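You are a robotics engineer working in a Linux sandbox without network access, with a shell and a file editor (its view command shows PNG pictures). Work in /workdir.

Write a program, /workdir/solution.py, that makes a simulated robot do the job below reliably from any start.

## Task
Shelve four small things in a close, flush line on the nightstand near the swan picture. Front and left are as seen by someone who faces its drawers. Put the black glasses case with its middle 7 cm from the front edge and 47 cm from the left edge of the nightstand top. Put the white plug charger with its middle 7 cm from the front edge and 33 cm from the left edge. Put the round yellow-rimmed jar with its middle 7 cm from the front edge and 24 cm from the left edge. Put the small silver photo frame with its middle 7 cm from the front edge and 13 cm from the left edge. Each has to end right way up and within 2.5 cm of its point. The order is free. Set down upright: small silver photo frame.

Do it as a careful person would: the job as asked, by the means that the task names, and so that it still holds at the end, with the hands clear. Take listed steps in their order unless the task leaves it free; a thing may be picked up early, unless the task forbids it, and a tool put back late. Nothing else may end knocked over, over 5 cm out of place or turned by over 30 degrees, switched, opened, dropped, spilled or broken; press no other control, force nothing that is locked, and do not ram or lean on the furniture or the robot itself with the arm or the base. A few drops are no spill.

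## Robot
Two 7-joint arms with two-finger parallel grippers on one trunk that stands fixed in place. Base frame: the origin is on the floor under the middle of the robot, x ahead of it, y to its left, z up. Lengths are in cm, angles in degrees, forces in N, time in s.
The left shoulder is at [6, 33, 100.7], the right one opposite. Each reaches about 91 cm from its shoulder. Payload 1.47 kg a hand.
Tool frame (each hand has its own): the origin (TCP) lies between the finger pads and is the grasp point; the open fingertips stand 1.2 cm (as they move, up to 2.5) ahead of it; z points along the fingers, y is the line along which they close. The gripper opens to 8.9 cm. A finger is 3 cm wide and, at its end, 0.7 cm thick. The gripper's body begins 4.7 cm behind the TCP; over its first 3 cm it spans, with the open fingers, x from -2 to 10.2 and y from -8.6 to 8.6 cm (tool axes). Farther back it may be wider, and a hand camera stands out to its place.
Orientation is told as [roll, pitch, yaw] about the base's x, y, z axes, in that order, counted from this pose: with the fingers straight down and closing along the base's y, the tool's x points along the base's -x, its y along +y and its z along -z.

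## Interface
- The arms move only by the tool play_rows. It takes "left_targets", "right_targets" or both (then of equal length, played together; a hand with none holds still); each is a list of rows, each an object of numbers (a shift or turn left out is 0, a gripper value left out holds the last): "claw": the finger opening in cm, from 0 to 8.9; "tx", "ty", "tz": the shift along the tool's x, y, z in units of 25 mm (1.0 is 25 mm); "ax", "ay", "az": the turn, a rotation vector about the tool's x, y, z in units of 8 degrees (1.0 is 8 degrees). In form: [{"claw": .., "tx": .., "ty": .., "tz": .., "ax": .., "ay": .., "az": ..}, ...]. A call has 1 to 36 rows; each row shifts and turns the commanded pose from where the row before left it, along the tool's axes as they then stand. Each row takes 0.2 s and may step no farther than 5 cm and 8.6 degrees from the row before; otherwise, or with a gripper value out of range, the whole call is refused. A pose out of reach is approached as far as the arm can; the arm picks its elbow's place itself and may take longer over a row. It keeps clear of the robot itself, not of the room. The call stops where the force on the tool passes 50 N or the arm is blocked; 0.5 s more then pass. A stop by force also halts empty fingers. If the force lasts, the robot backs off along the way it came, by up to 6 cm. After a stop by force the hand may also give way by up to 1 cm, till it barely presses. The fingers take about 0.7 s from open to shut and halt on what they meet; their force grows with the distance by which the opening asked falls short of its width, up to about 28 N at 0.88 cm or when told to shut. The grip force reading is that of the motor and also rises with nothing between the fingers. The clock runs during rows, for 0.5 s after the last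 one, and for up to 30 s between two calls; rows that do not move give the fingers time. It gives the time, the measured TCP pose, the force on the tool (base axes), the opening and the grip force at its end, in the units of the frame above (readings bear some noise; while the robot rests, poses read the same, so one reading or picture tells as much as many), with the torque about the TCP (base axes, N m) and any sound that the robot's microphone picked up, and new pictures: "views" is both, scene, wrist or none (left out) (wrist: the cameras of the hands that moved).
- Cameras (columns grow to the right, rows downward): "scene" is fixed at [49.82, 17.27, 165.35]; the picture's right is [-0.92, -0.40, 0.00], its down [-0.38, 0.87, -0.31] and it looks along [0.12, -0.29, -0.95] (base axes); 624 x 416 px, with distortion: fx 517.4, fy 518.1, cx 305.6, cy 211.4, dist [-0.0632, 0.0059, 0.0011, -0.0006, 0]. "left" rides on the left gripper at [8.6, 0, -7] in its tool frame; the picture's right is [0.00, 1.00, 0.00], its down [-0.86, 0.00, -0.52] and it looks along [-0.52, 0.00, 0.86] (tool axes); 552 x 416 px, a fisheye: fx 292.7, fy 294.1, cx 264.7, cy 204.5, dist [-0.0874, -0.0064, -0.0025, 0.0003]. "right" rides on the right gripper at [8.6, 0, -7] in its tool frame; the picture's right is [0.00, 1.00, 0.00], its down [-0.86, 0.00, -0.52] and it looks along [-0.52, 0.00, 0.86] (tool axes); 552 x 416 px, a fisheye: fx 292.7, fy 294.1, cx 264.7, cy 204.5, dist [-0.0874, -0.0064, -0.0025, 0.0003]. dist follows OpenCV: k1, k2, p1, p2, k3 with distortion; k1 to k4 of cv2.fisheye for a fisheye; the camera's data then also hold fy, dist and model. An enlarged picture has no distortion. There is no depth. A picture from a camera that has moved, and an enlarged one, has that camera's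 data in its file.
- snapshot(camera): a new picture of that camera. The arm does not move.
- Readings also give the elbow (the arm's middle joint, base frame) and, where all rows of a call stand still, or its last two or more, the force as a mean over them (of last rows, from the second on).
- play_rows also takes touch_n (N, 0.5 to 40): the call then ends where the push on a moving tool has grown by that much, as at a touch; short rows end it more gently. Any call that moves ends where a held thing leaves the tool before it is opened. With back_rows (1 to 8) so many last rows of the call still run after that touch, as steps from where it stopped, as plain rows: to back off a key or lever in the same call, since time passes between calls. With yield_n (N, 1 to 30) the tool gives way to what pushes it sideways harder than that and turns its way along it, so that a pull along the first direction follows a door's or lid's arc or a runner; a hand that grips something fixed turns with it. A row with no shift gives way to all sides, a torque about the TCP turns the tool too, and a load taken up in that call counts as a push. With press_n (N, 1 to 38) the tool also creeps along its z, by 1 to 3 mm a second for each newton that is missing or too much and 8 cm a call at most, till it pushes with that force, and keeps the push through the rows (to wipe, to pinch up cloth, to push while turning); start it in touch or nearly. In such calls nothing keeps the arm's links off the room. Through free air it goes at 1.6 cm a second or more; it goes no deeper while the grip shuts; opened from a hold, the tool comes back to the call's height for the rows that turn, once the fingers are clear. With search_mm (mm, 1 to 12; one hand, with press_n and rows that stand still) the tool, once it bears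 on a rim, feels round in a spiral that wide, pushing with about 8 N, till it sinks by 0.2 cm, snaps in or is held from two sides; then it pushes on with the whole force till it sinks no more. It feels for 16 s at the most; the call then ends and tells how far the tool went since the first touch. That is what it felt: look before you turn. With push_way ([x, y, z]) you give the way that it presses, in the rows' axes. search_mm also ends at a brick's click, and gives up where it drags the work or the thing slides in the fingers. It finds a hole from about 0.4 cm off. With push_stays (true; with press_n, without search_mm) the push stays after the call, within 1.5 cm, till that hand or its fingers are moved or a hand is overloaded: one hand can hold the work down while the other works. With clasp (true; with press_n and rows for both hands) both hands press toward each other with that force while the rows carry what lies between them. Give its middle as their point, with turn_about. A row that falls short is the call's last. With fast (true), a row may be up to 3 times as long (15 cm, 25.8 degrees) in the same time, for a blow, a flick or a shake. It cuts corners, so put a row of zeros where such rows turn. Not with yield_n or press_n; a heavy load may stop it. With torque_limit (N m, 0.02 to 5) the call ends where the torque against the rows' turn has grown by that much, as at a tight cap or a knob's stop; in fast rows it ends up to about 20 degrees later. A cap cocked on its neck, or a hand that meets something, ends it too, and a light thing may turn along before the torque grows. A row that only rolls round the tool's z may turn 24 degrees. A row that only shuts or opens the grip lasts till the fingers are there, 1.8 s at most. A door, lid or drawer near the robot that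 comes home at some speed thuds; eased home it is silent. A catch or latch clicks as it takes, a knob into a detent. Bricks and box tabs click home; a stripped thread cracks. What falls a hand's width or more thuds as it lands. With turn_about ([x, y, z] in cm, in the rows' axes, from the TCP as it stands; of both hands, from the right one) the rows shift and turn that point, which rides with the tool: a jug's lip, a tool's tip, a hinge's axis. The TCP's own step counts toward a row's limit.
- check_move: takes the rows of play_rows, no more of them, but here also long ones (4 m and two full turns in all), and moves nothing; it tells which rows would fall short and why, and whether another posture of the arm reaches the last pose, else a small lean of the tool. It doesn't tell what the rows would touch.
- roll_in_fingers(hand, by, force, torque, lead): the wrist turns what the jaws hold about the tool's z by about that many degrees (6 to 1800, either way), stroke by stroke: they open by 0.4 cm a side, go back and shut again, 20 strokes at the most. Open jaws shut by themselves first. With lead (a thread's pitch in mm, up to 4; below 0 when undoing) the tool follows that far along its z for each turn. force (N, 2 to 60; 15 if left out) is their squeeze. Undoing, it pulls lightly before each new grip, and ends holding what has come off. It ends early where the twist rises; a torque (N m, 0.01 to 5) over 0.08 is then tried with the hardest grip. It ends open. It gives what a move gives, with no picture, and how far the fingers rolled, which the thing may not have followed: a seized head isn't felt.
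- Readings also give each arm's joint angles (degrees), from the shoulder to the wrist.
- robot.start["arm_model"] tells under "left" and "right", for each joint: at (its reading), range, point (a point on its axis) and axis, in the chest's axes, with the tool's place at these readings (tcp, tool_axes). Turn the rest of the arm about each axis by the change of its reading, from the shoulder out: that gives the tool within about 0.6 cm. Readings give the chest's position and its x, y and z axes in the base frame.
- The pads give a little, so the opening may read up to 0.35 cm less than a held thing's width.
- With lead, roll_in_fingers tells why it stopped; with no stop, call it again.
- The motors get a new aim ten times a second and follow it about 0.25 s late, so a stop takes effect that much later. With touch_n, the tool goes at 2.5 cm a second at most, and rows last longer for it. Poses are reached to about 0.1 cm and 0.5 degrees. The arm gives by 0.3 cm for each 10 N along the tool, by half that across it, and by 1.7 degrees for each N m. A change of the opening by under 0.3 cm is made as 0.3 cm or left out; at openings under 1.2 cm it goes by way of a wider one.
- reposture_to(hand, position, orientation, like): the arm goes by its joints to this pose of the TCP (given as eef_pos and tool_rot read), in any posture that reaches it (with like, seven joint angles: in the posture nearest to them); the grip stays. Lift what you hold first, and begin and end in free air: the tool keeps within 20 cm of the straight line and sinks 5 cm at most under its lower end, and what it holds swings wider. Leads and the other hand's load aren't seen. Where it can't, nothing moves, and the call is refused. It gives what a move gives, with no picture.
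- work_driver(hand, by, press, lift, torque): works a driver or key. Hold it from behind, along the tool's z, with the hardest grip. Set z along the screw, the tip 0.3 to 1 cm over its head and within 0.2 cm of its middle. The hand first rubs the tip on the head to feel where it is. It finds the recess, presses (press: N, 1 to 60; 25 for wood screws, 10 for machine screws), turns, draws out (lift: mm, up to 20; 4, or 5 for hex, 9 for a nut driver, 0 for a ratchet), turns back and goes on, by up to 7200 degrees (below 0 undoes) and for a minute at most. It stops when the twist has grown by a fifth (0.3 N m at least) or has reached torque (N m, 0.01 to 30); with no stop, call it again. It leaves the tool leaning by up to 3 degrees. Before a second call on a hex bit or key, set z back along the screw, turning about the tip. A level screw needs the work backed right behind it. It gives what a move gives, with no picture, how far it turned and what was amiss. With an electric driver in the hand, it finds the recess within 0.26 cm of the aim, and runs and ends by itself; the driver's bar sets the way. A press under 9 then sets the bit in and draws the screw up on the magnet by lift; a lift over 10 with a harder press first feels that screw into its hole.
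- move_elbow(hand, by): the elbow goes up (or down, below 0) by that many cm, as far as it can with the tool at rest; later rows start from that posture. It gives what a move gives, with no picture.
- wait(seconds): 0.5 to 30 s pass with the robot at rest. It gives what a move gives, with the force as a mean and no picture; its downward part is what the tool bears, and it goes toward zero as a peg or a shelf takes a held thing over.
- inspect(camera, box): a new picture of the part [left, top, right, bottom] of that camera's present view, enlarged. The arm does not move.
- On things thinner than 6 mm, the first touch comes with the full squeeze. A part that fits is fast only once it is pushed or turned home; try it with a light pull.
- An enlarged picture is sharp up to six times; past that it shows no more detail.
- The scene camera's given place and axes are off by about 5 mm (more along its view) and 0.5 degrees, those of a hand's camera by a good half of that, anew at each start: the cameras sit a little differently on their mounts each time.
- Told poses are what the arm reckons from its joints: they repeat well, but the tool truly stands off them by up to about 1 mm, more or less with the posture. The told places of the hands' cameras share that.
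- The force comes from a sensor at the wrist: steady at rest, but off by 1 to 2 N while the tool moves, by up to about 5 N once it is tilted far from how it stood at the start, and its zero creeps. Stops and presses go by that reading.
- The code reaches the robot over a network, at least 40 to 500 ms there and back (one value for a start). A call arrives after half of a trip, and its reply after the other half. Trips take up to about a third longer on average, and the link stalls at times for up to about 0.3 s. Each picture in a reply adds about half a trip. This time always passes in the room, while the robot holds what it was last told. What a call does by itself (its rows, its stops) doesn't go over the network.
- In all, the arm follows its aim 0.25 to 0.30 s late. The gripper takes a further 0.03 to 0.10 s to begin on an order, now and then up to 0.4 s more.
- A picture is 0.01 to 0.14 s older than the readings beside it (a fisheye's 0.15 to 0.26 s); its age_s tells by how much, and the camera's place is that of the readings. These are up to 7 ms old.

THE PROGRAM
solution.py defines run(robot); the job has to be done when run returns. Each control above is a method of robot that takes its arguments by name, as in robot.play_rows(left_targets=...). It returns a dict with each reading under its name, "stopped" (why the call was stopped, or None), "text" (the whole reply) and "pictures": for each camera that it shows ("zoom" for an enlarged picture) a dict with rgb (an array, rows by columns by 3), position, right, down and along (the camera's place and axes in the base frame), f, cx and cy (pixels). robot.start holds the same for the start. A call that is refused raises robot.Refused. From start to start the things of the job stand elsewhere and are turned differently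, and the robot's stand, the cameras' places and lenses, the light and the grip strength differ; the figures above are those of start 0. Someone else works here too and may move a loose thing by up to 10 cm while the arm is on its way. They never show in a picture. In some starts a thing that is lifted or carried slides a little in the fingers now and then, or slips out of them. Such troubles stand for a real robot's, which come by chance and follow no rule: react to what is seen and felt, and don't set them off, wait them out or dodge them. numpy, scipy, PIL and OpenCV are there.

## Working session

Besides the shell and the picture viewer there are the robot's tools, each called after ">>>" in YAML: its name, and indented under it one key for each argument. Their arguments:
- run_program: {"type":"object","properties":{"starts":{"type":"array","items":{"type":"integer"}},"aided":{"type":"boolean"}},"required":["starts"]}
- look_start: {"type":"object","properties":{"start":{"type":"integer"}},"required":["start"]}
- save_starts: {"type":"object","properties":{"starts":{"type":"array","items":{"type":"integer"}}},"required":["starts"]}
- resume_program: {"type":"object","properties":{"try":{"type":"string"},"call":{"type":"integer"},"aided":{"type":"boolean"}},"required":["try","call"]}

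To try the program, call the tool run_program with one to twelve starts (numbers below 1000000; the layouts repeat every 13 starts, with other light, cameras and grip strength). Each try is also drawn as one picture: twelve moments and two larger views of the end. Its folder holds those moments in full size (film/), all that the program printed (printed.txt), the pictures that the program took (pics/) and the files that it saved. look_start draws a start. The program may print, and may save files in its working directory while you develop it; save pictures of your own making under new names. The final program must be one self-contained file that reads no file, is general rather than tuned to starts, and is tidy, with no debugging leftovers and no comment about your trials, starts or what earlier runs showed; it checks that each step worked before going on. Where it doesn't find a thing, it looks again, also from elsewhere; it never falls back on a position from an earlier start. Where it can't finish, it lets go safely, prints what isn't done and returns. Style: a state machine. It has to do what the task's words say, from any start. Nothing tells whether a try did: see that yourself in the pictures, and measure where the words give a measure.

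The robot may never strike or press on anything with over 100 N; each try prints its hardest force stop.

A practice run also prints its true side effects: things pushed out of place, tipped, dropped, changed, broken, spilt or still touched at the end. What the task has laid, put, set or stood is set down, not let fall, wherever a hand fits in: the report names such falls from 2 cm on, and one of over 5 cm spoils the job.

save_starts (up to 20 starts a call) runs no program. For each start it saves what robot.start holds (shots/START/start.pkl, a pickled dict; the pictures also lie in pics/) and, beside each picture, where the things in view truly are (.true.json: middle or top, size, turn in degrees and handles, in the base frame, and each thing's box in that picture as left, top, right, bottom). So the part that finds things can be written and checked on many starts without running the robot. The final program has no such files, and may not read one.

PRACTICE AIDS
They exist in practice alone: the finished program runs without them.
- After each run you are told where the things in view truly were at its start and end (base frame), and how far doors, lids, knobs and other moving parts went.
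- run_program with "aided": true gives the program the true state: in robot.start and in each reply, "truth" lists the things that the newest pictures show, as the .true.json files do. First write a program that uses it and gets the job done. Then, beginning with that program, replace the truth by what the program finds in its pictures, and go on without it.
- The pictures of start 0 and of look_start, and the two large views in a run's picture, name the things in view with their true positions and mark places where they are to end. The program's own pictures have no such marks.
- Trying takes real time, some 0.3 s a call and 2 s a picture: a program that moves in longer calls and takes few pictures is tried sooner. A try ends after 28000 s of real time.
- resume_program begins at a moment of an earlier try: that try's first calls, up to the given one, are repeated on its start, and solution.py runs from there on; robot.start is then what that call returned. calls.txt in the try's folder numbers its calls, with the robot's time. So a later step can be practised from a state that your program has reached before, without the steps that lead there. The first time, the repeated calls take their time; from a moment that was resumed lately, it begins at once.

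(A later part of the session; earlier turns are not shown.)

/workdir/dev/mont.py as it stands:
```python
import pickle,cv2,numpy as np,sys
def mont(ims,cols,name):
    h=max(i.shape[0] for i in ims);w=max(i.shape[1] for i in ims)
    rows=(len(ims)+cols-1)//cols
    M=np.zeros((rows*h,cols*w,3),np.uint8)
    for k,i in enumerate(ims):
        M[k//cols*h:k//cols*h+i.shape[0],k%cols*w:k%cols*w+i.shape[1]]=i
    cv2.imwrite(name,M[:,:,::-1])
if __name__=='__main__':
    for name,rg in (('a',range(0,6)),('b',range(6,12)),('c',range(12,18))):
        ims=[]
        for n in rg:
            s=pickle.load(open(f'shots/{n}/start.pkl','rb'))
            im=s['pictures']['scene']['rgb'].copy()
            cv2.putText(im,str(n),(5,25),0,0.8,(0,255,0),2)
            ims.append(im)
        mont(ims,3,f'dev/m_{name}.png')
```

```bash
cd /workdir; cat > dev/lib0.py <<'E'
import numpy as np, cv2, pickle, time, os
from scipy.spatial.transform import Rotation as Rot
R0=np.diag([-1.,1,-1])
def rot_of(rpy): return Rot.from_euler('xyz',rpy,degrees=True).as_matrix()@R0
def rpy_of(R): return Rot.from_matrix(R@R0).as_euler('xyz',degrees=True)
class Bot:
    def __init__(s,robot): s.r=robot; s.last=robot.start; s.n=0
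    def pose(s,h): return np.array(s.last[h+'_eef_pos'],float),rot_of(s.last[h+'_tool_rot'])
    def rows(s,p0,R0_,p1,R1,step=3.0,turn=7.0):
        rv=Rot.from_matrix(R0_.T@R1).as_rotvec()
        n=max(1,int(np.ceil(max(np.linalg.norm(p1-p0)/step,np.degrees(np.linalg.norm(rv))/turn))))
        out=[];R=R0_
        for i in range(n):
            d=R.T@(p1-p0)/n/2.5;a=np.degrees(rv)/n/8
            out.append(dict(tx=d[0],ty=d[1],tz=d[2],ax=a[0],ay=a[1],az=a[2]))
            R=R@Rot.from_rotvec(rv/n).as_matrix()
        return [{k:float(v) for k,v in r.items()} for r in out]
    def play(s,h,rows,**kw):
        for i in range(0,len(rows),36):
            s.last=s.r.play_rows(**{h+'_targets':rows[i:i+36]},**kw)
            if s.last['stopped']: break
        s.show(h); return s.last
    def show(s,h):
        L=s.last;print(round(L['time'],1),h,L[h+'_eef_pos'],L[h+'_tool_rot'],'F',L[h+'_force'],'T',L[h+'_torque'],'w',L[h+'_grip_width'],L[h+'_grip_force'],'J',L[h+'_joint angles'],L['stopped'])
    def go(s,h,p,rpy=None,step=3.0,**kw):
        p0,Ra=s.pose(h);R1=Ra if rpy is None else (rot_of(rpy) if len(np.shape(rpy))==1 else rpy)
        return s.play(h,s.rows(p0,Ra,np.array(p,float),R1,step),**kw)
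    def claw(s,h,w,**kw): return s.play(h,[{'claw':w}],**kw)
    def keep(s,name,pic):
        pickle.dump(pic,open(name+'.pkl','wb')); return pic
    def snap(s,c,name=None):
        r=s.r.snapshot(camera=c);p=r['pictures'][c];p['truth']=r.get('truth');s.n+=1
        return s.keep(name or f'p{s.n:03d}_{c}',p)
    def zoom(s,c,box,name=None):
        r=s.r.inspect(camera=c,box=[int(b) for b in box]);p=r['pictures']['zoom'];p['truth']=r.get('truth');s.n+=1
        return s.keep(name or f'p{s.n:03d}_{c}_z',p)
def project(pic,P):
    P=np.asarray(P,float);M=np.array([pic['right'],pic['down'],pic['along']]);q=(P-pic['position'])@M.T
    d=pic.get('dist');m=pic.get('model')
    if m=='fisheye':
        r=np.hypot(q[...,0],q[...,1])+1e-9;t=np.arctan2(r,q[...,2]);td=t*(1+d[0]*t**2+d[1]*t**4+d[2]*t**6+d[3]*t**8)
        x=q[...,0]/r*td;y=q[...,1]/r*td
    else:
        x=q[...,0]/q[...,2];y=q[...,1]/q[...,2]
        if d is not None and m:
            r2=x*x+y*y;k=1+d[0]*r2+d[1]*r2**2+d[4]*r2**3
            x,y=x*k+2*d[2]*x*y+d[3]*(r2+2*x*x),y*k+d[2]*(r2+2*y*y)+2*d[3]*x*y
    return np.stack([pic['cx']+pic['f']*x,pic['cy']+pic.get('fy',pic['f'])*y],-1)
E
cat > dev/e1.py <<'E'
def run(robot):
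    b=Bot(robot);print(os.getcwd(),os.listdir('.'))
    print([m for m in dir(robot) if not m.startswith('_')])
    T={t['name']:t for t in robot.start['truth']}
    print(robot.start['truth'])
    sc=robot.start['pictures']['scene']
    for n in ('glasses case','plug charger','body butter jar','small silver photo frame'):
        u,v=project(sc,T[n]['centre'])
        p=b.zoom('scene',[u-54,v-36,u+54,v+36]); print({k:(v if k!='rgb' else v.shape) for k,v in p.items() if k!='truth'})
    # side views of the things with the left camera
    b.go('left',[50,12,90],[0,-30,0]); b.snap('left')
    print(b.last['text'])
    p=b.snap('left')
    for n in ('glasses case','plug charger','body butter jar','small silver photo frame'):
        u,v=project(p,T[n]['centre'])
        q=b.zoom('left',[u-60,v-45,u+60,v+45]); print({k:(v if k!='rgb' else v.shape) for k,v in q.items() if k!='truth'})
    b.go('left',[45,14,100],[0,0,0])
    b.go('right',[45,-22,108],[0,0,0])
    b.go('left',[45,10,108],[-30,-45,-60]); b.snap('left'); b.snap('scene')
E
cat dev/lib0.py dev/e1.py > solution.py
```

```text
(no output)
```

>>> run_program:
  starts: [0]
  aided: true

```text
start 0: the program ran to its end; ended at 10 s after 16 calls; force stops 0; side effects: none; picture: runs/002_start0/film.png
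truly, at the start (base frame, cm): glasses case middle [64.1, -13.7, 74.0], turned 0.0 degrees; left nightstand top top [65.0, -15.0, 72.0], turned -90.0 degrees; plug charger middle [58.3, -0.6, 73.2], turned -90.0 degrees; body butter jar middle [80.0, 14.0, 74.5], turned -90.0 degrees; small silver photo frame middle [75.0, 0.3, 77.7], turned 137.0 degrees
truly, at the end (base frame, cm): glasses case middle [64.1, -13.7, 74.0], turned 0.0 degrees; left nightstand top top [65.0, -15.0, 72.0], turned -90.0 degrees; plug charger middle [58.3, -0.6, 73.2], turned -90.0 degrees; body butter jar middle [80.0, 14.0, 74.5], turned -90.0 degrees; small silver photo frame middle [75.0, 0.3, 77.7], turned 137.0 degrees; lid middle [80.0, 14.0, 76.8], turned -90.0 degrees
truly, parts that move: left felt-lined drawer slides from 0 (shut) to 270 (open) mm: 0 at the start, 0 to 0 on the way, 0 at the end
, 'rgb': (414, 624, 3)}
2.8 left [49.99, 12.1, 89.99] [-0.1, -29.9, 0.1] F [0.3, 0.4, -0.7] T [-0.05, -0.02, -0.03] w 8.87 0.2 J [39.8, -3.3, -13.8, 141.6, -44.0, 19.4, -114.9] None
time: 2.8
left_eef_pos: [49.99, 12.1, 89.99]
left_tool_rot: [-0.1, -29.9, 0.1]
left_force: [0.3, 0.4, -0.7]
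left_torque: [-0.05, -0.02, -0.03]
left_grip_width: 8.87
left_grip_force: 0.2
left_joint angles: [39.8, -3.3, -13.8, 141.6, -44.0, 19.4, -114.9]
left_elbow: [9.4, 31.81, 130.2]
right_eef_pos: [42.76, -17.59, 100.67]
right_tool_rot: [0.0, 0.0, 0.0]
right_force: [0.1, -0.3, 0.0]
right_torque: [0.04, 0.01, 0.0]
right_grip_width: 8.87
right_grip_force: 0.2
right_joint angles: [82.2, -25.6, -50.9, 125.2, -20.5, 72.7, -139.5]
right_elbow: [8.72, -43.11, 128.59]
left joints allow a turn about the tool's z of: [60.0, -290.0]
chest position: [0.02, 0.02, 100.68]
chest axes: [[1.0, 0.0, 0.0], [0.0, 1.0, 0.0], [0.0, 0.0, 1.0]]
{'position': array([39.11, 11.96, 91.7 ]), 'right': array([-0.001 ,  1.    , -0.0017]), 'down': array([0.4841, 0.002 , 0.875 ]), 'along': array([ 0.875 ,  0.    , -0.4841]), 'f': 551.6, 'cx': 834.7, 'cy': 363.6, 'age_s': 0.176, 'rgb': (552, 552, 3)}
{'position': array([39.12, 11.97, 91.7 ]), 'right': array([-0.0011,  1.    , -0.0017]), 'down': array([0.4841, 0.002 , 0.875 ]), 'along': array([ 0.875 ,  0.    , -0.4841]), 'f': 864.0, 'cx': 756.8, 'cy': 546.0, 'age_s': 0.175, 'rgb': (552, 552, 3)}
{'position': array([39.12, 11.97, 91.7 ]), 'right': array([-0.0011,  1.    , -0.0017]), 'down': array([0.4841, 0.002 , 0.875 ]), 'along': array([ 8.750e-01,  1.000e-04, -4.841e-01]), 'f': 1279.6, 'cx': 217.0, 'cy': 129.7, 'age_s': 0.174, 'rgb': (552, 552, 3)}
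{'position': array([39.12, 11.97, 91.7 ]), 'right': array([-0.0011,  1.    , -0.0017]), 'down': array([0.4841, 0.002 , 0.875 ]), 'along': array([ 8.750e-01,  1.000e-04, -4.841e-01]), 'f': 1110.8, 'cx': 653.3, 'cy': 109.0, 'age_s': 0.173, 'rgb': (552, 552, 3)}
5.6 left [44.95, 13.92, 99.92] [0.0, -0.1, -0.3] F [-0.4, 0.3, 0.4] T [-0.05, -0.06, -0.01] w 8.87 0.0 J [45.3, -8.4, -18.2, 120.3, -2.8, 67.7, -151.9] None
6.9 right [45.02, -22.02, 107.99] [0.1, 0.0, 0.0] F [0.0, 0.0, -0.2] T [0.02, 0.0, 0.0] w 8.87 0.1 J [80.3, -26.0, -51.4, 112.4, -20.0, 84.8, -146.2] None
10.0 left [45.09, 10.84, 104.04] [-20.7, -19.3, -31.6] F [-0.3, 0.0, -0.3] T [-0.01, -0.05, 0.03] w 8.87 0.0 J [91.6, -39.5, -59.6, 129.1, -16.1, 53.5, -175.0] stopped in row 9 (left hand): the arm was blocked; the commanded pose is now the measured one
```

```bash
cd /workdir; ls -R runs/002_start0 | head -70; cat runs/002_start0/calls.txt | cut -c1-200; head -c 2500 runs/002_start0/printed.txt
```

```text
runs/002_start0:
calls.txt
film
film.png
p001_scene_z.pkl
p002_scene_z.pkl
p003_scene_z.pkl
p004_scene_z.pkl
p005_left.pkl
p006_left.pkl
p007_left_z.pkl
p008_left_z.pkl
p009_left_z.pkl
p010_left_z.pkl
p011_left.pkl
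p012_scene.pkl
pics
printed.txt
solution.py

runs/002_start0/film:
00_0s.png
01_0s.png
02_6s.png
03_6s.png
04_6s.png
05_6s.png
06_10s.png
07_10s.png
08_10s.png
09_10s.png
10_10s.png
11_10s.png

runs/002_start0/pics:
000_left.json
000_left.png
000_right.json
000_right.png
000_scene.json
000_scene.png
001_zoom.json
001_zoom.png
002_zoom.json
002_zoom.png
003_zoom.json
003_zoom.png
004_zoom.json
004_zoom.png
006_left.json
006_left.png
007_left.json
007_left.png
008_zoom.json
008_zoom.png
009_zoom.json
009_zoom.png
010_zoom.json
010_zoom.png
011_zoom.json
011_zoom.png
016_left.json
016_left.png
017_scene.json
017_scene.png
1 0.1 s inspect
2 0.3 s inspect
3 0.7 s inspect
4 0.9 s inspect
5 2.8 s play_rows
6 2.9 s snapshot
7 3.1 s snapshot
8 3.3 s inspect
9 3.5 s inspect
10 3.7 s inspect
11 3.9 s inspect
12 5.6 s play_rows
13 6.9 s play_rows
14 10.0 s play_rows
15 10.1 s snapshot
16 10.3 s snapshot
/workdir/runs/002_start0 ['.link', 'solution.py', 'printed.txt', 'pics']
['Refused', 'start']
[{'name': 'glasses case', 'centre': [64.1, -13.7, 74.0], 'size': [15.9, 6.4, 4.0], 'yaw': 0.0, 'tilt': 1, 'foot_top_z': [71.9, 76.1]}, {'name': 'left nightstand top', 'top': [65.0, -15.0, 72.0], 'size': [66.0, 15.0], 'yaw': -90.0}, {'name': 'plug charger', 'centre': [58.3, -0.6, 73.2], 'size': [6.2, 3.6, 2.4], 'yaw': -90.0, 'tilt': 0, 'foot_top_z': [72.0, 74.4]}, {'name': 'body butter jar', 'centre': [80.0, 14.0, 74.5], 'size': [6.4, 6.4, 4.9], 'yaw': -90.0, 'tilt': 0, 'foot_top_z': [72.0, 76.9]}, {'name': 'small silver photo frame', 'centre': [75.0, 0.3, 77.7], 'size': [8.5, 6.0, 11.4], 'yaw': 137.0, 'tilt': 0, 'foot_top_z': [72.0, 83.4]}]
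{'position': array([ 49.82,  17.27, 165.35]), 'right': array([-0.9186, -0.3952,  0.    ]), 'down': array([-0.3756,  0.873 , -0.311 ]), 'along': array([ 0.1229, -0.2857, -0.9504]), 'f': 2973.9, 'cx': 344.2, 'cy': 330.1, 'age_s': 0.056, 'rgb': (414, 624, 3)}
{'position': array([ 49.82,  17.27, 165.35]), 'right': array([-0.9186, -0.3952,  0.    ]), 'down': array([-0.3756,  0.873 , -0.311 ]), 'along': array([ 0.1229, -0.2857, -0.9504]), 'f': 2970.4, 'cx': 338.4, 'cy': -101.1, 'age_s': 0.055, 'rgb': (414, 624, 3)}
{'position': array([ 49.82,  17.27, 165.35]), 'right': array([-0.9186, -0.3952,  0.    ]), 'down': array([-0.3756,  0.873 , -0.311 ]), 'along': array([ 0.1229, -0.2857, -0.9504]), 'f': 2925.8, 'cx': 1165.3, 'cy': -246.5, 'age_s': 0.053, 'rgb': (414, 624, 3)}
{'position': array([ 49.82,  17.27, 165.35]), 'right': array([-0.9186, -0.3952,  0.    ]), 'down': array([-0.3756,  0.873 , -0.311 ]), 'along': array([ 0.1229, -0.2857, -0.9504]), 'f': 2963.4, 'cx': 850.1, 'cy': 111.9, 'age_s': 0.109, 'rgb': (414, 624, 3)}
2.8 left [49.99, 12.1, 89.99] [-0.1, -29.9, 0.1] F [0.3, 0.4, -0.7] T [-0.05, -0.02, -0.03] w 8.87 0.2 J [39.8, -3.3, -13.8, 141.6, -44.0, 19.4, -114.9] None
time: 2.8
left_eef_pos: [49.99, 12.1, 89.99]
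left_tool_rot: [-0.1, -29.9, 0.1]
left_force: [0.3, 0.4, -0.7]
left_torque: [-0.05, -0.02, -0.03]
left_grip_width: 8.87
left_grip_force: 0.2
left_joint angles: [39.8, -3.3, -13.8, 141.6, -44.0, 19.4, -114.9]
left_elbow: [9.4, 31.81, 130.2]
right_eef_pos: [42.76, -17.59, 100.67]
right_tool_rot: [0.0, 0.0, 0.0]
right_force: [0.1, -0.3, 0.0]
right_torque: [0.04, 0.01, 0.0]
right_grip_width: 8.87
right_grip_force: 0.2
right_joint angles: [82.2, -25.6, -50.9, 125.2, -20.5, 72.7, -139.5]
right_elbow: [8.72, -43.11, 128.59]
```

View /workdir/runs/002_start0/film.png

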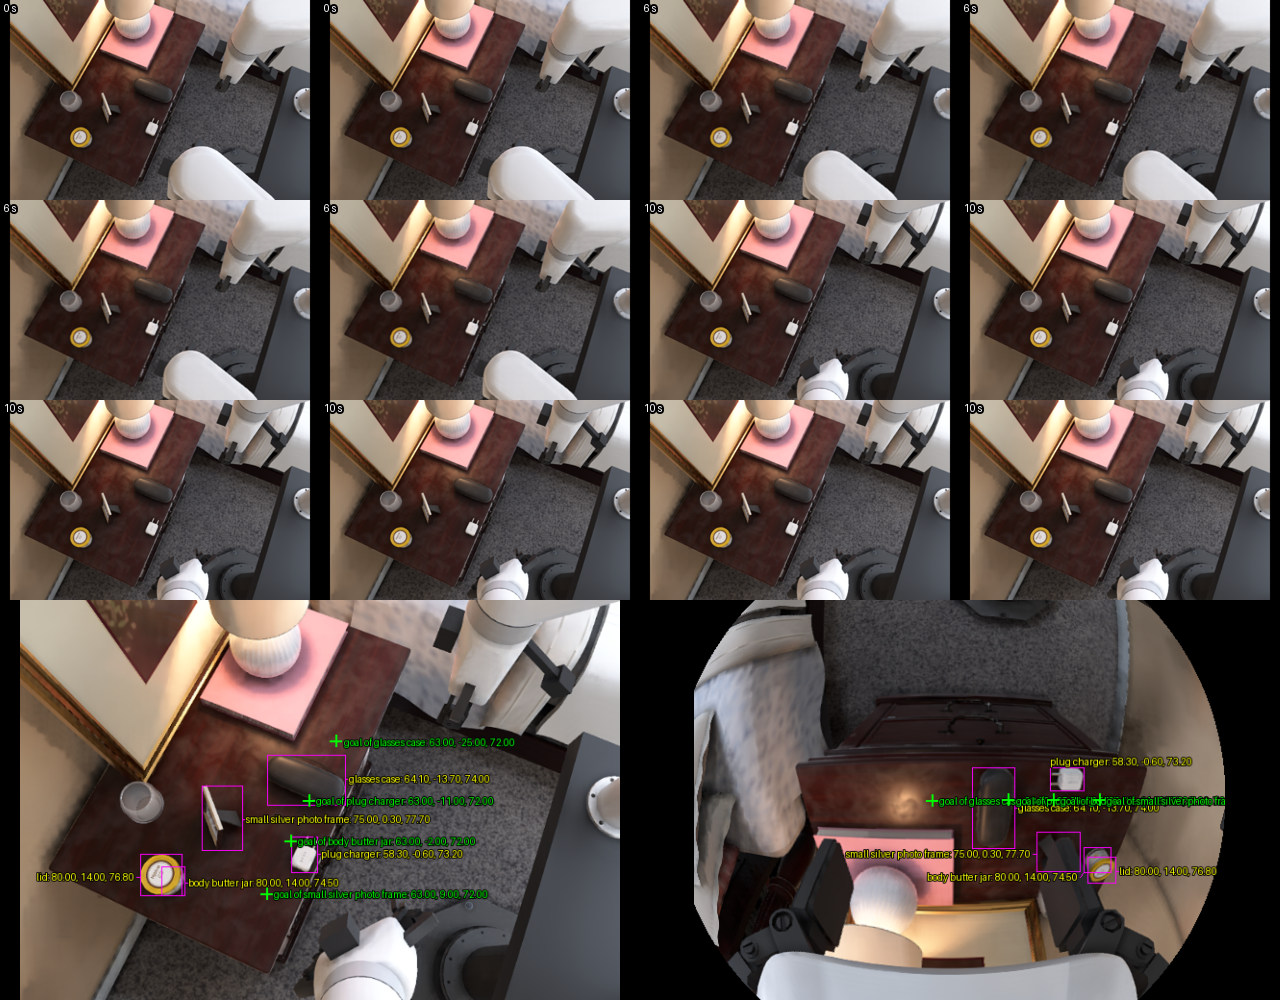

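```bash
cd /workdir; cat > dev/mm.py <<'E'
import sys,cv2,numpy as np
# mm.py out cols scale files...
out,cols,sc=sys.argv[1],int(sys.argv[2]),float(sys.argv[3])
ims=[]
for f in sys.argv[4:]:
    rot=f.endswith('@');f=f.rstrip('@')
    i=cv2.imread(f)
    if rot:i=i[::-1,::-1].copy()
    i=cv2.resize(i,None,fx=sc,fy=sc,interpolation=cv2.INTER_AREA if sc<1 else cv2.INTER_CUBIC)
    cv2.putText(i,f.split('/')[-1][:-4],(3,14),0,0.45,(0,255,0),1);ims.append(i)
h=max(i.shape[0] for i in ims);w=max(i.shape[1] for i in ims)
rows=(len(ims)+cols-1)//cols
M=np.zeros((rows*h,cols*w,3),np.uint8)
for k,i in enumerate(ims): M[k//cols*h:k//cols*h+i.shape[0],k%cols*w:k%cols*w+i.shape[1]]=i
cv2.imwrite(out,M)
E
P=runs/002_start0/pics; python3 dev/mm.py dev/v.png 4 0.75 $P/00[1-4]_zoom.png $P/008_zoom.png@ $P/009_zoom.png@ $P/010_zoom.png@ $P/011_zoom.png@ $P/007_left.png@ $P/016_left.png@
```

```text
(no output)
```

View /workdir/dev/v.png

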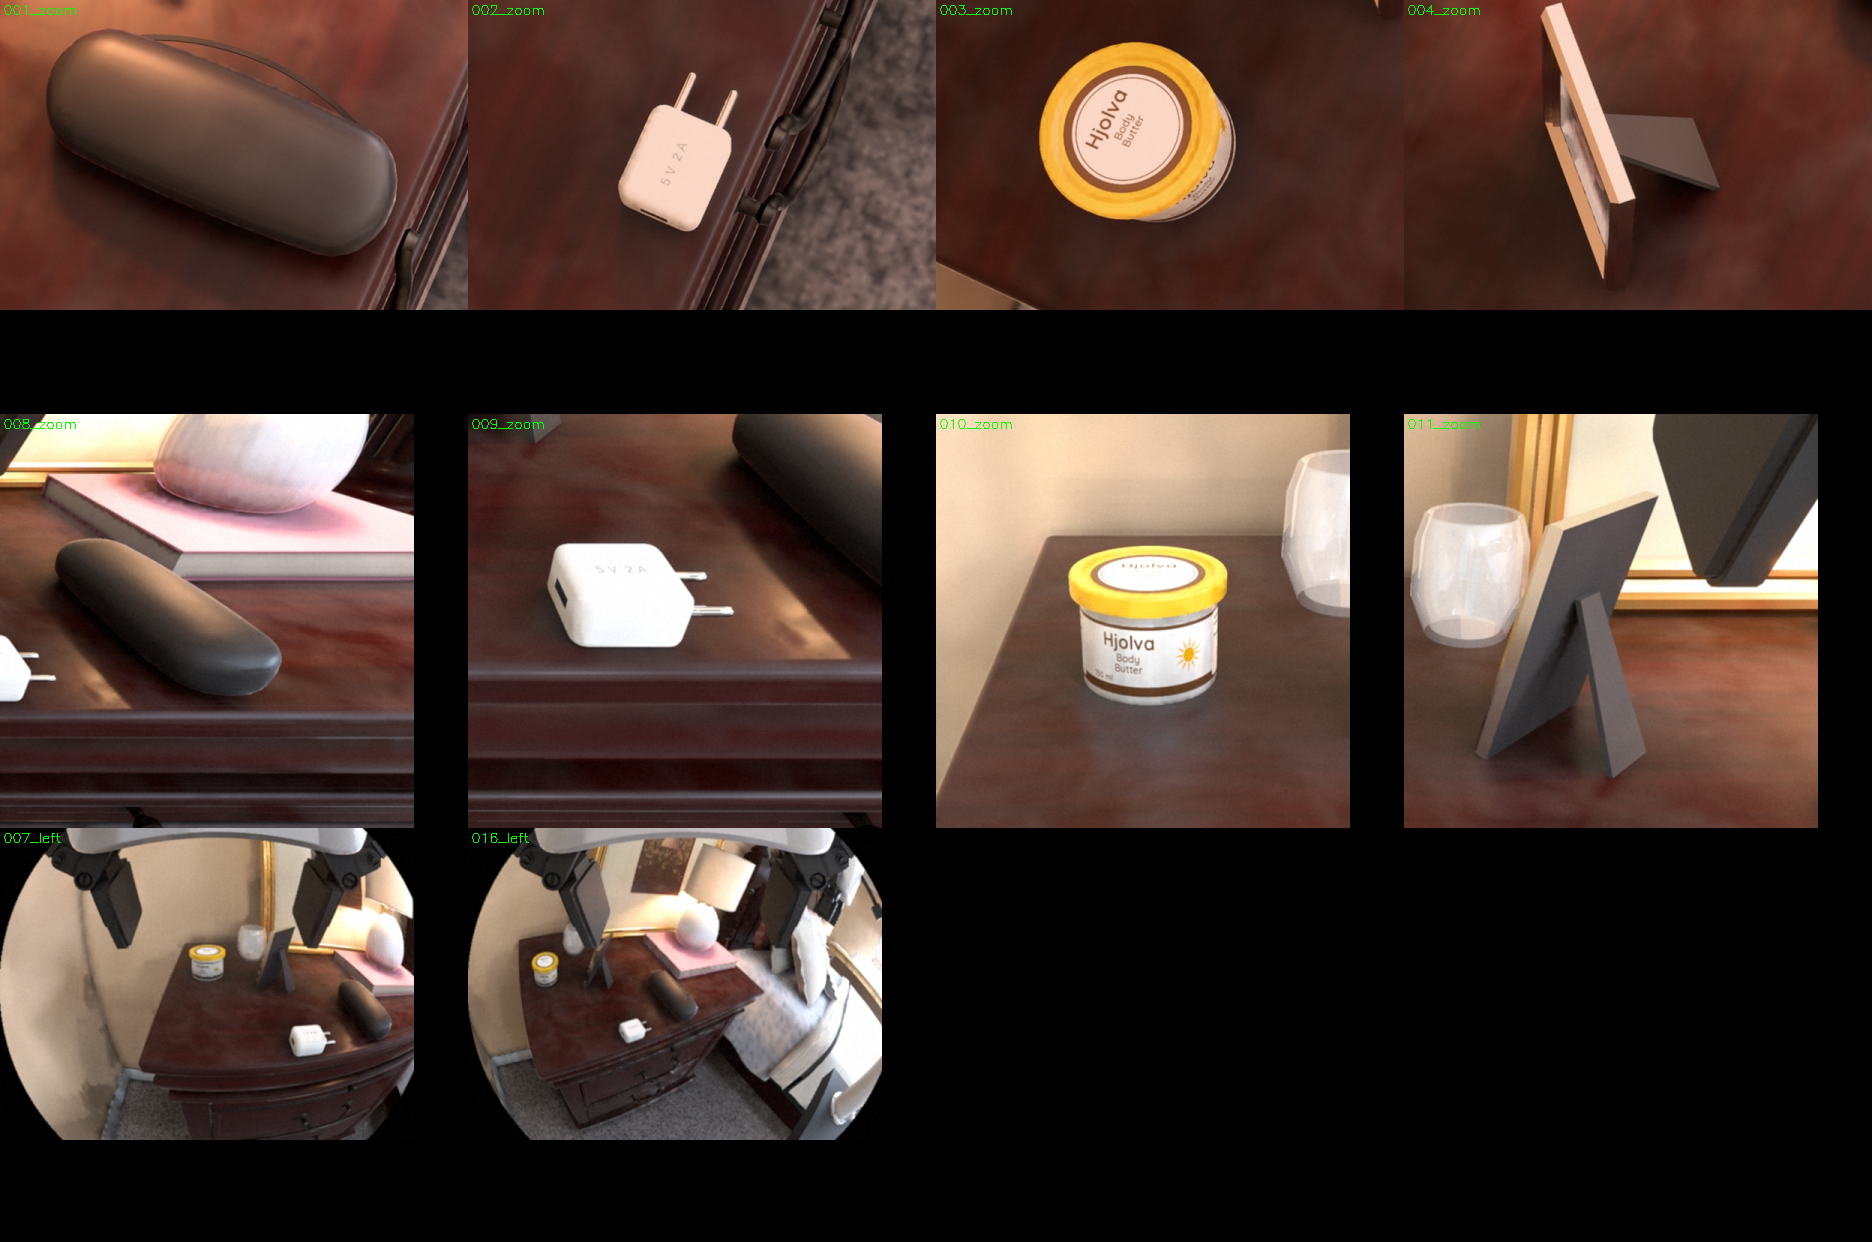

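```bash
cd /workdir; cat > dev/kin.py <<'E'
import pickle,numpy as np
from scipy.spatial.transform import Rotation as Rot
np.set_printoptions(precision=3,suppress=True,linewidth=150)
s=pickle.load(open('shots/0/start.pkl','rb'))
for h in ('left','right'):
    m=s['arm_model'][h]
    P=np.array(m['point']);A=np.array(m['axis']);A/=np.linalg.norm(A,axis=1)[:,None];t=np.array(m['tcp']);T=np.array(m['tool_axes'])
    for j in range(7):
        R=Rot.from_rotvec(-np.radians(m['at'][j])*A[j]).as_matrix()
        P[j+1:]=(P[j+1:]-P[j])@R.T+P[j];A[j+1:]=A[j+1:]@R.T;t=R@(t-P[j])+P[j];T=T@R.T
    print(h);print(np.c_[P,A]);print(t,T)
E
python3 dev/kin.py
cat > dev/e2.py <<'E'
def run(robot):
    b=Bot(robot)
    b.go('right',[36,-25,102],[0,0,0])
    b.go('left',[40,16,108],[0,0,0])
    b.go('left',[40,16,108],[0,0,90])
    # left camera looks at the right hand, camera on top
    b.go('left',[36,12,110],[0,45,90])
    p=b.snap('left')
    def z():
        p=b.snap('left');u,v=project(p,b.pose('right')[0]+[0,0,10])
        b.zoom('left',[max(0,u-130),max(0,v-130),u+130,min(415,v+130)],name=None)
        pickle.dump(b.last,open(f's{b.n:03d}.pkl','wb'))
    z()
    b.go('right',[36,-25,102],[0,0,90]);z()
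    b.claw('right',3.0);z()
    b.claw('right',8.9)
    b.go('right',[36,-25,102],[0,0,0])
    b.go('left',[40,16,108],[0,0,90])
    b.go('left',[50,16,100],[0,0,180])
    R=rot_of([0,30,180]);c=np.array([80,14,76.0])
    p0,Ra=b.pose('left')
    r=robot.check_move(left_targets=b.rows(p0,Ra,c-12*R[:,2],R,100,100)+[{'tz':12/2.5}]);print(r)
    b.go('left',c-12*R[:,2],R);b.snap('left')
    b.go('left',c,R,step=1.5);b.snap('left');b.snap('scene')
    b.claw('left',0);b.snap('left')
    print(robot.wait(seconds=0.5)['left_force'])
    b.go('left',c+[0,0,3],R,step=1);p=b.snap('left');print(p['truth']);b.snap('right')
    print(robot.wait(seconds=0.5)['left_force'])
    b.go('left',c+[-8,0,3],R,step=2);p=b.snap('left');print(p['truth']);b.snap('right')
    b.go('left',c+[-8,0,-1],R,step=0.3,touch_n=3);p=b.snap('left');print(p['truth'])
    b.claw('left',8.9)
    b.go('left',b.pose('left')[0]-12*R[:,2],R);p=b.snap('left');print(p['truth'])
E
cat dev/lib0.py dev/e2.py > solution.py
```

```text
left
[[ 6.    33.     0.     0.     0.    -1.   ]
 [ 6.    33.     0.     0.     1.     0.   ]
 [ 5.994 32.997 29.296  0.    -0.    -1.   ]
 [11.252 32.996 29.302  0.     1.    -0.   ]
 [ 3.503 32.999 63.557  0.    -0.    -1.   ]
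 [ 3.503 32.999 63.557 -0.     1.    -0.   ]
 [-4.096 32.999 73.256  0.    -0.    -1.   ]]
[-4.105 32.999 88.236] [[-1.  0. -0.]
 [-0. -1.  0.]
 [-0.  0.  1.]]
right
[[  6.    -33.      0.      0.      0.      1.   ]
 [  6.    -33.      0.     -0.      1.      0.   ]
 [  5.997 -32.996  29.296  -0.      0.      1.   ]
 [ 11.252 -33.     29.3    -0.      1.      0.   ]
 [  3.494 -32.997  63.549  -0.     -0.      1.   ]
 [  3.494 -32.997  63.549   0.      1.      0.   ]
 [ -4.104 -32.997  73.257  -0.     -0.      1.   ]]
[ -4.103 -32.998  88.237] [[-1. -0. -0.]
 [ 0. -1. -0.]
 [-0. -0.  1.]]
```

>>> run_program:
  starts: [0]
  aided: true

```text
start 0: the program ran to its end; ended at 44 s after 38 calls; force stops 0; side effects: none; picture: runs/003_start0/film.png
truly, at the start (base frame, cm): glasses case middle [64.1, -13.7, 74.0], turned 0.0 degrees; left nightstand top top [65.0, -15.0, 72.0], turned -90.0 degrees; plug charger middle [58.3, -0.6, 73.2], turned -90.0 degrees; body butter jar middle [80.0, 14.0, 74.5], turned -90.0 degrees; small silver photo frame middle [75.0, 0.3, 77.7], turned 137.0 degrees
truly, at the end (base frame, cm): glasses case middle [64.1, -13.7, 74.0], turned 0.0 degrees; left nightstand top top [65.0, -15.0, 72.0], turned -90.0 degrees; plug charger middle [58.3, -0.6, 73.2], turned -90.0 degrees; body butter jar middle [72.2, 14.0, 74.5], turned -90.0 degrees; small silver photo frame middle [75.0, 0.3, 77.7], turned 137.0 degrees; lid middle [72.2, 14.0, 76.8], turned -90.0 degrees; small glass pot middle [90.0, 3.5, 75.7], turned -90.0 degrees; left felt-lined drawer middle [73.3, -15.0, 64.1], slid to 0.0 (shut 0.0, open 27.0); left pull-out tray middle [77.8, -15.0, 58.3], slid to 0.0 (shut 0.0, open 26.0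)
truly, parts that move: left felt-lined drawer slides from 0 (shut) to 270 (open) mm: 0 at the start, 0 to 0 on the way, 0 at the end; left pull-out tray slides from 0 (shut) to 260 (open) mm: 0 at the start, 0 to 0 on the way, 0 at the end
, {'name': 'body butter jar', 'centre': [72.2, 14.0, 74.5], 'size': [6.4, 6.4, 4.9], 'yaw': -90.0, 'tilt': 0, 'foot_top_z': [72.0, 76.9]}, {'name': 'small silver photo frame', 'centre': [75.0, 0.3, 77.7], 'size': [8.5, 6.0, 11.4], 'yaw': 137.0, 'tilt': 0, 'foot_top_z': [72.0, 83.4]}, {'name': 'lid', 'centre': [72.2, 14.0, 76.8], 'size': [7.2, 7.2, 1.0], 'yaw': -90.0, 'tilt': 0, 'foot_top_z': [76.3, 77.3]}, {'name': 'small glass pot', 'centre': [90.0, 3.5, 75.7], 'size': [7.2, 7.0, 7.5], 'yaw': -90.0, 'tilt': 0, 'foot_top_z': [72.0, 79.5]}, {'name': 'left felt-lined drawer', 'centre': [73.3, -15.0, 64.1], 'handles': [[57.0, -15.0, 66.5]], 'moves': 'slides', 'axis': [-1.0, 0.0, 0.0], 'now': 0.0, 'shut_open': [0.0, 27.0]}, {'name': 'left pull-out tray', 'centre': [77.8, -15.0, 58.3], 'handles': [[56.9, -15.0, 58.3]], 'moves': 'slides', 'axis': [-1.0, 0.0, 0.0], 'now': 0.0, 'shut_open': [0.0, 26.0]}]
42.4 left [72.12, 14.05, 76.02] [0.1, 30.2, -179.7] F [0.2, -0.4, -0.7] T [0.05, -0.03, 0.03] w 8.83 0.1 J [26.9, 45.7, -12.2, 100.0, -12.7, 6.5, 33.0] None
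44.0 left [66.07, 13.99, 86.46] [-0.1, 29.8, 179.6] F [0.2, 0.4, -1.0] T [-0.06, -0.04, -0.02] w 8.83 0.0 J [32.8, 24.3, -15.5, 115.5, -15.1, 13.3, 33.6] None
[{'name': 'glasses case', 'centre': [64.1, -13.7, 74.0], 'size': [15.9, 6.4, 4.0], 'yaw': 0.0, 'tilt': 1, 'foot_top_z': [71.9, 76.1]}, {'name': 'left nightstand top', 'top': [65.0, -15.0, 72.0], 'size': [66.0, 15.0], 'yaw': -90.0}, {'name': 'plug charger', 'centre': [58.3, -0.6, 73.2], 'size': [6.2, 3.6, 2.4], 'yaw': -90.0, 'tilt': 0, 'foot_top_z': [72.0, 74.4]}, {'name': 'body butter jar', 'centre': [72.2, 14.0, 74.5], 'size': [6.4, 6.4, 4.9], 'yaw': -90.0, 'tilt': 0, 'foot_top_z': [72.0, 76.9]}, {'name': 'small silver photo frame', 'centre': [75.0, 0.3, 77.7], 'size': [8.5, 6.0, 11.4], 'yaw': 137.0, 'tilt': 0, 'foot_top_z': [72.0, 83.4]}, {'name': 'lid', 'centre': [72.2, 14.0, 76.8], 'size': [7.2, 7.2, 1.0], 'yaw': -90.0, 'tilt': 0, 'foot_top_z': [76.3, 77.3]}, {'name': 'small glass pot', 'centre': [90.0, 3.5, 75.7], 'size': [7.2, 7.0, 7.5], 'yaw': -90.0, 'tilt': 0, 'foot_top_z': [72.0, 79.5]}, {'name': 'left felt-lined drawer', 'centre': [73.3, -15.0, 64.1], 'handles': [[57.0, -15.0, 66.5]], 'moves': 'slides', 'axis': [-1.0, 0.0, 0.0], 'now': 0.0, 'shut_open': [0.0, 27.0]}, {'name': 'left pull-out tray', 'centre': [77.8, -15.0, 58.3], 'handles': [[56.9, -15.0, 58.3]], 'moves': 'slides', 'axis': [-1.0, 0.0, 0.0], 'now': 0.0, 'shut_open': [0.0, 26.0]}]
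```

```bash
cd /workdir; grep -v "^\[{" runs/003_start0/printed.txt | cut -c1-600; ls runs/003_start0/pics/*.png runs/003_start0/*.pkl | tr '\n' ' '; P=runs/003_start0/pics; python3 dev/mm.py dev/v.png 3 1.1 $P/*zoom.png
```

```text
1.6 right [35.99, -24.99, 101.96] [0.1, 0.0, 0.0] F [-0.1, 0.3, 0.0] T [-0.03, -0.02, 0.01] w 8.87 0.0 J [68.8, -46.2, -39.2, 136.6, -27.3, 83.0, -137.1] None
2.8 left [39.97, 16.13, 107.98] [0.0, -0.1, 0.0] F [-0.1, 0.6, 0.4] T [-0.07, -0.01, 0.01] w 8.87 0.1 J [48.1, -20.4, -17.7, 117.8, -6.2, 81.7, -147.8] None
6.0 left [39.99, 15.93, 108.0] [0.1, 0.0, 90.3] F [-0.4, -0.3, 0.0] T [0.05, -0.07, 0.02] w 8.87 0.1 J [33.7, -19.1, -5.9, 117.6, -1.9, 81.5, -61.3] None
8.1 left [36.01, 11.94, 109.99] [0.1, 44.9, 89.8] F [-0.7, -0.1, -0.5] T [-0.03, -0.06, 0.07] w 8.87 0.0 J [40.4, -38.6, -22.2, 139.3, 31.6, 63.3, -80.5] None
11.9 right [36.04, -24.96, 101.94] [-0.2, -0.3, 89.8] F [0.5, -0.1, 0.2] T [0.0, 0.07, 0.01] w 8.87 0.1 J [143.2, -108.6, -29.9, 127.2, -63.2, 147.6, -175.3] None
13.6 right [36.01, -24.96, 101.98] [-0.2, 0.0, 89.8] F [0.0, 0.1, 0.1] T [0.0, -0.01, 0.01] w 3.0 0.1 J [143.2, -108.3, -30.1, 127.1, -63.0, 147.6, -175.2] None
15.4 right [36.01, -24.97, 101.98] [-0.2, 0.0, 89.8] F [0.1, 0.1, 0.1] T [-0.01, 0.02, 0.0] w 8.83 0.0 J [143.2, -108.3, -30.1, 127.1, -63.0, 147.6, -175.2] None
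18.7 right [36.0, -25.04, 101.97] [-0.3, 0.2, 0.3] F [0.0, -0.2, -0.3] T [0.03, 0.0, 0.01] w 8.83 0.1 J [125.5, -96.2, -41.1, 129.2, -59.0, 130.8, -96.6] None
20.8 left [40.08, 16.05, 108.1] [-0.1, 0.5, 89.8] F [0.0, 0.1, 0.6] T [0.0, -0.01, 0.02] w 8.87 0.1 J [34.2, -19.3, -6.6, 117.6, -1.8, 81.3, -62.0] None
24.0 left [49.97, 16.06, 99.94] [-0.3, -0.2, 180.0] F [0.1, -0.1, -0.3] T [0.02, 0.0, 0.01] w 8.87 0.0 J [23.9, -0.6, -2.7, 112.1, -0.2, 68.8, 21.2] None
{'stopped': None, 'text': 'every row is in reach', 'every row is in reach': '', 'truth': [{'name': 'glasses case', 'centre': [64.1, -13.7, 74.0], 'size': [15.9, 6.4, 4.0], 'yaw': 0.0, 'tilt': 1, 'foot_top_z': [71.9, 76.1]}, {'name': 'left nightstand top', 'top': [65.0, -15.0, 72.0], 'size': [66.0, 15.0], 'yaw': -90.0}, {'name': 'plug charger', 'centre': [58.3, -0.6, 73.2], 'size': [6.2, 3.6, 2.4], 'yaw': -90.0, 'tilt': 0, 'foot_top_z': [72.0, 74.4]}, {'name': 'body butter jar', 'centre': [80.0, 14.0, 74.5], 'size': [6.4, 6.4, 4.9], 'yaw': -90.0, 'tilt': 0, 'foot_top_z': [72.0, 76.9]}, {'name':
26.9 left [74.05, 14.09, 86.42] [0.1, 30.1, -179.6] F [0.2, 0.6, -1.4] T [-0.07, -0.08, -0.02] w 8.87 0.0 J [23.4, 36.1, -8.2, 95.7, -12.1, 20.1, 28.6] None
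29.5 left [79.94, 13.96, 75.98] [0.2, 30.0, 179.9] F [-0.4, 0.2, -1.0] T [-0.02, -0.13, 0.0] w 8.87 0.1 J [19.5, 58.1, -6.2, 75.3, -10.3, 18.2, 26.4] None
31.7 left [79.92, 13.94, 76.0] [0.1, 30.0, 179.9] F [-0.2, 0.0, -0.8] T [-0.01, -0.08, 0.0] w 7.16 27.8 J [19.6, 58.1, -6.3, 75.4, -10.3, 18.1, 26.5] None
[-0.1, -0.1, -0.7]
34.5 left [79.98, 13.99, 78.95] [0.1, 29.9, 179.9] F [-0.2, 0.5, -1.8] T [-0.06, -0.07, -0.03] w 7.16 27.8 J [19.4, 54.7, -5.8, 76.3, -10.1, 20.7, 25.7] None
[0.0, 0.4, -2.3]
37.6 left [72.0, 14.02, 79.04] [-0.4, 30.0, -180.0] F [0.4, 0.4, -1.6] T [-0.06, 0.01, -0.03] w 7.16 27.3 J [27.0, 41.6, -12.0, 101.0, -13.0, 10.0, 32.3] None
41.1 left [72.12, 14.05, 76.02] [0.2, 30.2, -179.7] F [0.2, -0.3, -0.8] T [0.04, -0.02, 0.02] w 7.16 27.7 J [26.9, 45.7, -12.2, 100.0, -12.7, 6.5, 33.0] stopped in row 12 (left hand): the force on the tool changed by as much as was asked; the commanded pose now lies on the row's line, as far along as the tool got
42.4 left [72.12, 14.05, 76.02] [0.1, 30.2, -179.7] F [0.2, -0.4, -0.7] T [0.05, -0.03, 0.03] w 8.83 0.1 J [26.9, 45.7, -12.2, 100.0, -12.7, 6.5, 33.0] None
44.0 left [66.07, 13.99, 86.46] [-0.1, 29.8, 179.6] F [0.2, 0.4, -1.0] T [-0.06, -0.04, -0.02] w 8.83 0.0 J [32.8, 24.3, -15.5, 115.5, -15.1, 13.3, 33.6] None
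runs/003_start0/p001_left.pkl runs/003_start0/p002_left.pkl runs/003_start0/p003_left_z.pkl runs/003_start0/p004_left.pkl runs/003_start0/p005_left_z.pkl runs/003_start0/p006_left.pkl runs/003_start0/p007_left_z.pkl runs/003_start0/p008_left.pkl runs/003_start0/p009_left.pkl runs/003_start0/p010_scene.pkl runs/003_start0/p011_left.pkl runs/003_start0/p012_left.pkl runs/003_start0/p013_right.pkl runs/003_start0/p014_left.pkl runs/003_start0/p015_right.pkl runs/003_start0/p016_left.pkl runs/003_start0/p017_left.pkl runs/003_start0/pics/000_left.png runs/003_start0/pics/000_right.png runs/003_start0/pics/000_scene.png runs/003_start0/pics/006_left.png runs/003_start0/pics/007_left.png runs/003_start0/pics/008_zoom.png runs/003_start0/pics/011_left.png runs/003_start0/pics/012_zoom.png runs/003_start0/pics/014_left.png runs/003_start0/pics/015_zoom.png runs/003_start0/pics/024_left.png runs/003_start0/pics/027_left.png runs/003_start0/pics/028_scene.png runs/003_start0/pics/030_left.png runs/003_start0/pics/033_left.png runs/003_start0/pics/034_right.png runs/003_start0/pics/038_left.png runs/003_start0/pics/039_right.png runs/003_start0/pics/042_left.png runs/003_start0/pics/045_left.png runs/003_start0/s003.pkl runs/003_start0/s005.pkl runs/003_start0/s007.pkl 
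```

View /workdir/dev/v.png

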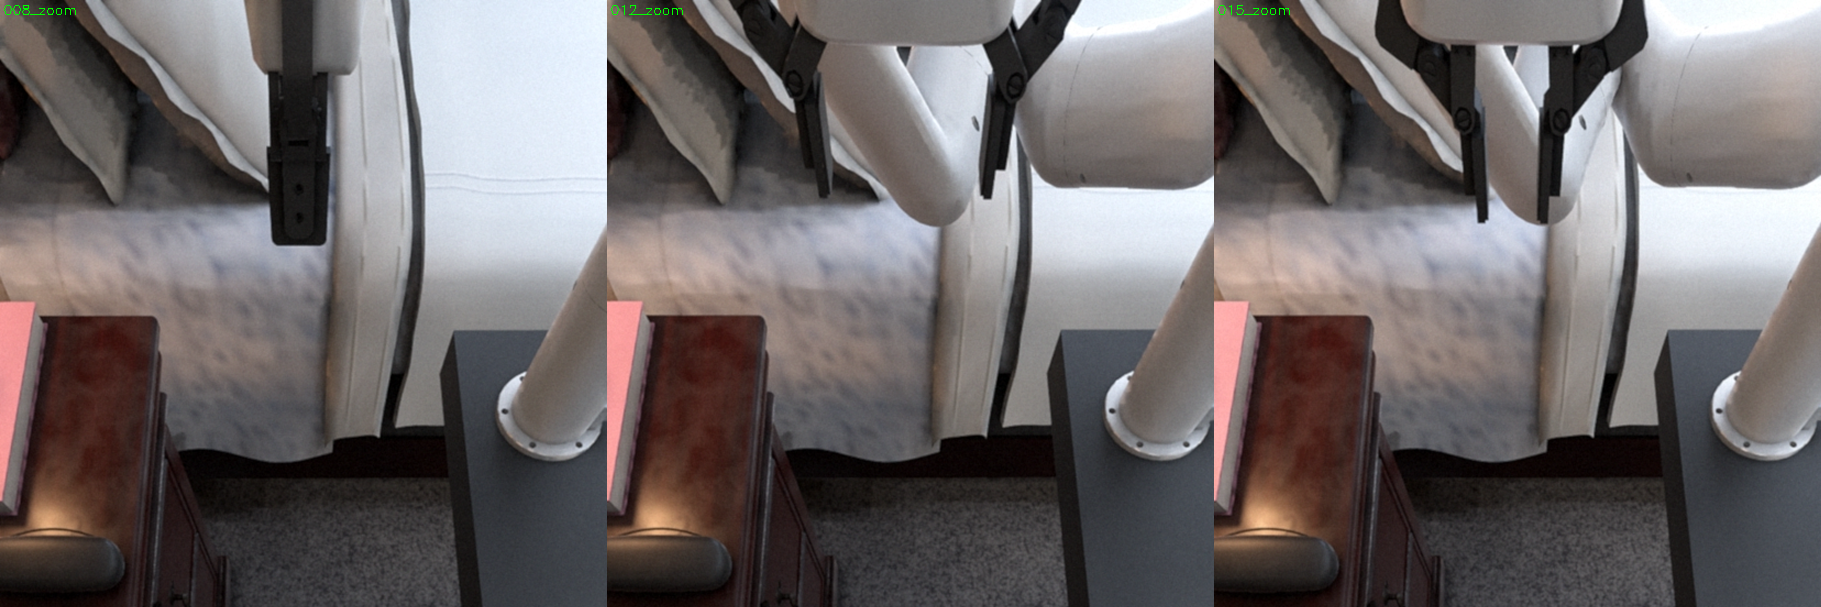

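```bash
cd /workdir; cat > dev/e3.py <<'E'
import sys
def run(robot):
    sys.stdout=open('log.txt','w')
    b=Bot(robot)
    T={t['name']:t for t in robot.start['truth']}
    b.go('left',[45,14,106],[0,0,90]);b.go('left',[50,14,106],[0,0,180])
    b.go('left',[66,12,112],[0,80,180])
    def z(n):
        sc=robot.start['pictures']['scene'];p,R=b.pose('left');u,v=project(sc,p-12*R[:,2])
        b.zoom('scene',[max(0,u-225),max(0,v-150),min(623,u+225),min(415,v+150)],name=n)
        pickle.dump(b.last,open(f's_{n}.pkl','wb'))
    z('top')
    p,R=b.pose('left')
    b.go('left',p,R@Rot.from_euler('z',90,degrees=True).as_matrix());z('side')
    b.go('left',p,R)
    # close views of the things
    for name,tag,poses in (('small silver photo frame','fr',[([62,10,95],[0,35,150]),([66,2,97],[0,20,180])]),
                           ('plug charger','ch',[([58,0,90],[0,20,180])]),('glasses case','ca',[([62,-10,95],[0,20,170])])):
        for k,(p,r) in enumerate(poses):
            b.go('left',p,r);pic=b.snap('left',f'{tag}{k}');u,v=project(pic,T[name]['centre'])
            u=np.clip(u,100,450);v=np.clip(v,100,315)
            b.zoom('left',[u-100,v-100,u+100,v+100],name=f'{tag}{k}z')
    b.go('left',[45,14,106],[0,0,180])
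    b.go('right',[58,-18,90],[0,-25,10]);pic=b.snap('right','r0')
    for name,tag in (('small silver photo frame','fr'),('glasses case','ca')):
        u,v=project(pic,T[name]['centre']);u=np.clip(u,100,450);v=np.clip(v,100,315)
        b.zoom('right',[u-100,v-100,u+100,v+100],name=f'{tag}rz')
    sys.stdout.close();sys.stdout=sys.__stdout__
E
cat dev/lib0.py dev/e3.py > solution.py
```

```text
(no output)
```

>>> run_program:
  starts: [0]
  aided: true

```text
start 0: the program ran to its end; ended at 31 s after 24 calls; force stops 0; side effects: none; picture: runs/004_start0/film.png
truly, at the start (base frame, cm): glasses case middle [64.1, -13.7, 74.0], turned 0.0 degrees; left nightstand top top [65.0, -15.0, 72.0], turned -90.0 degrees; plug charger middle [58.3, -0.6, 73.2], turned -90.0 degrees; body butter jar middle [80.0, 14.0, 74.5], turned -90.0 degrees; small silver photo frame middle [75.0, 0.3, 77.7], turned 137.0 degrees
truly, at the end (base frame, cm): glasses case middle [64.1, -13.7, 74.0], turned 0.0 degrees; left nightstand top top [65.0, -15.0, 72.0], turned -90.0 degrees; plug charger middle [58.3, -0.6, 73.2], turned -90.0 degrees; body butter jar middle [80.0, 14.0, 74.5], turned -90.0 degrees; small silver photo frame middle [75.0, 0.3, 77.7], turned 137.0 degrees; left felt-lined drawer middle [73.3, -15.0, 64.1], slid to 0.0 (shut 0.0, open 27.0); left bedside lamp middle [82.5, -35.5, 92.4], turned -90.0 degrees; pink album middle [80.5, -35.5, 73.5], turned -90.0 degrees; left pull-out tray middle [77.8, -15.0, 58.3], slid to 0.0 (shut 0.0, open 26.0); lid middle [80.0, 14.0, 76.8], turned -90.0 degrees; small glass pot middle [90.0, 3.5, 75.7], turned -90.0 degrees
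truly, parts that move: left felt-lined drawer slides from 0 (shut) to 270 (open) mm: 0 at the start, 0 to 0 on the way, 0 at the end; left pull-out tray slides from 0 (shut) to 260 (open) mm: 0 at the start, 0 to 0 on the way, 0 at the end
```

```bash
cd /workdir; cat > dev/o1.py <<'E'
exec(open('dev/lib0.py').read())
from mont import mont
D='runs/004_start0/';ims=[]
for n,ax in (('top',1),('side',0)):
    pic=pickle.load(open(D+n+'.pkl','rb'));s=pickle.load(open(D+f's_{n}.pkl','rb'))
    p=np.array(s['left_eef_pos']);R=rot_of(s['left_tool_rot']);print(s['left_joint angles'],s['left_elbow'],p)
    k=20;a,z=np.meshgrid(np.arange(-16,16,1/k),np.arange(-36,6,1/k))
    P=p+a[...,None]*R[:,ax]+z[...,None]*R[:,2]
    uv=project(pic,P).astype(np.float32);im=cv2.remap(pic['rgb'],uv[...,0],uv[...,1],cv2.INTER_LINEAR)
    im=(255*(im/255.)**0.7).astype(np.uint8)
    for v in range(-16,16,2): cv2.line(im,((v+16)*k,0),((v+16)*k,2000),(0,255,0) if v==0 else (0,140,140),1);cv2.putText(im,str(v),((v+16)*k,12),0,0.4,(255,255,0))
    for v in range(-36,6,2): cv2.line(im,(0,(v+36)*k),(2000,(v+36)*k),(0,255,0) if v==0 else (0,140,140),1);cv2.putText(im,str(v),(0,(v+36)*k),0,0.4,(255,255,0))
    ims.append(im);print((pic['position']-p)@R)
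mont(ims,2,'dev/v.png')
E
PYTHONPATH=dev python3 dev/o1.py
```

```text
Traceback (most recent call last):
  File "/workdir/dev/o1.py", line 1, in <module>
    exec(open('dev/lib0.py').read())
    ~~~~^^^^^^^^^^^^^^^^^^^^^^^^^^^^
  File "<string>", line 1, in <module>
ModuleNotFoundError: No module named 'cv2'
```

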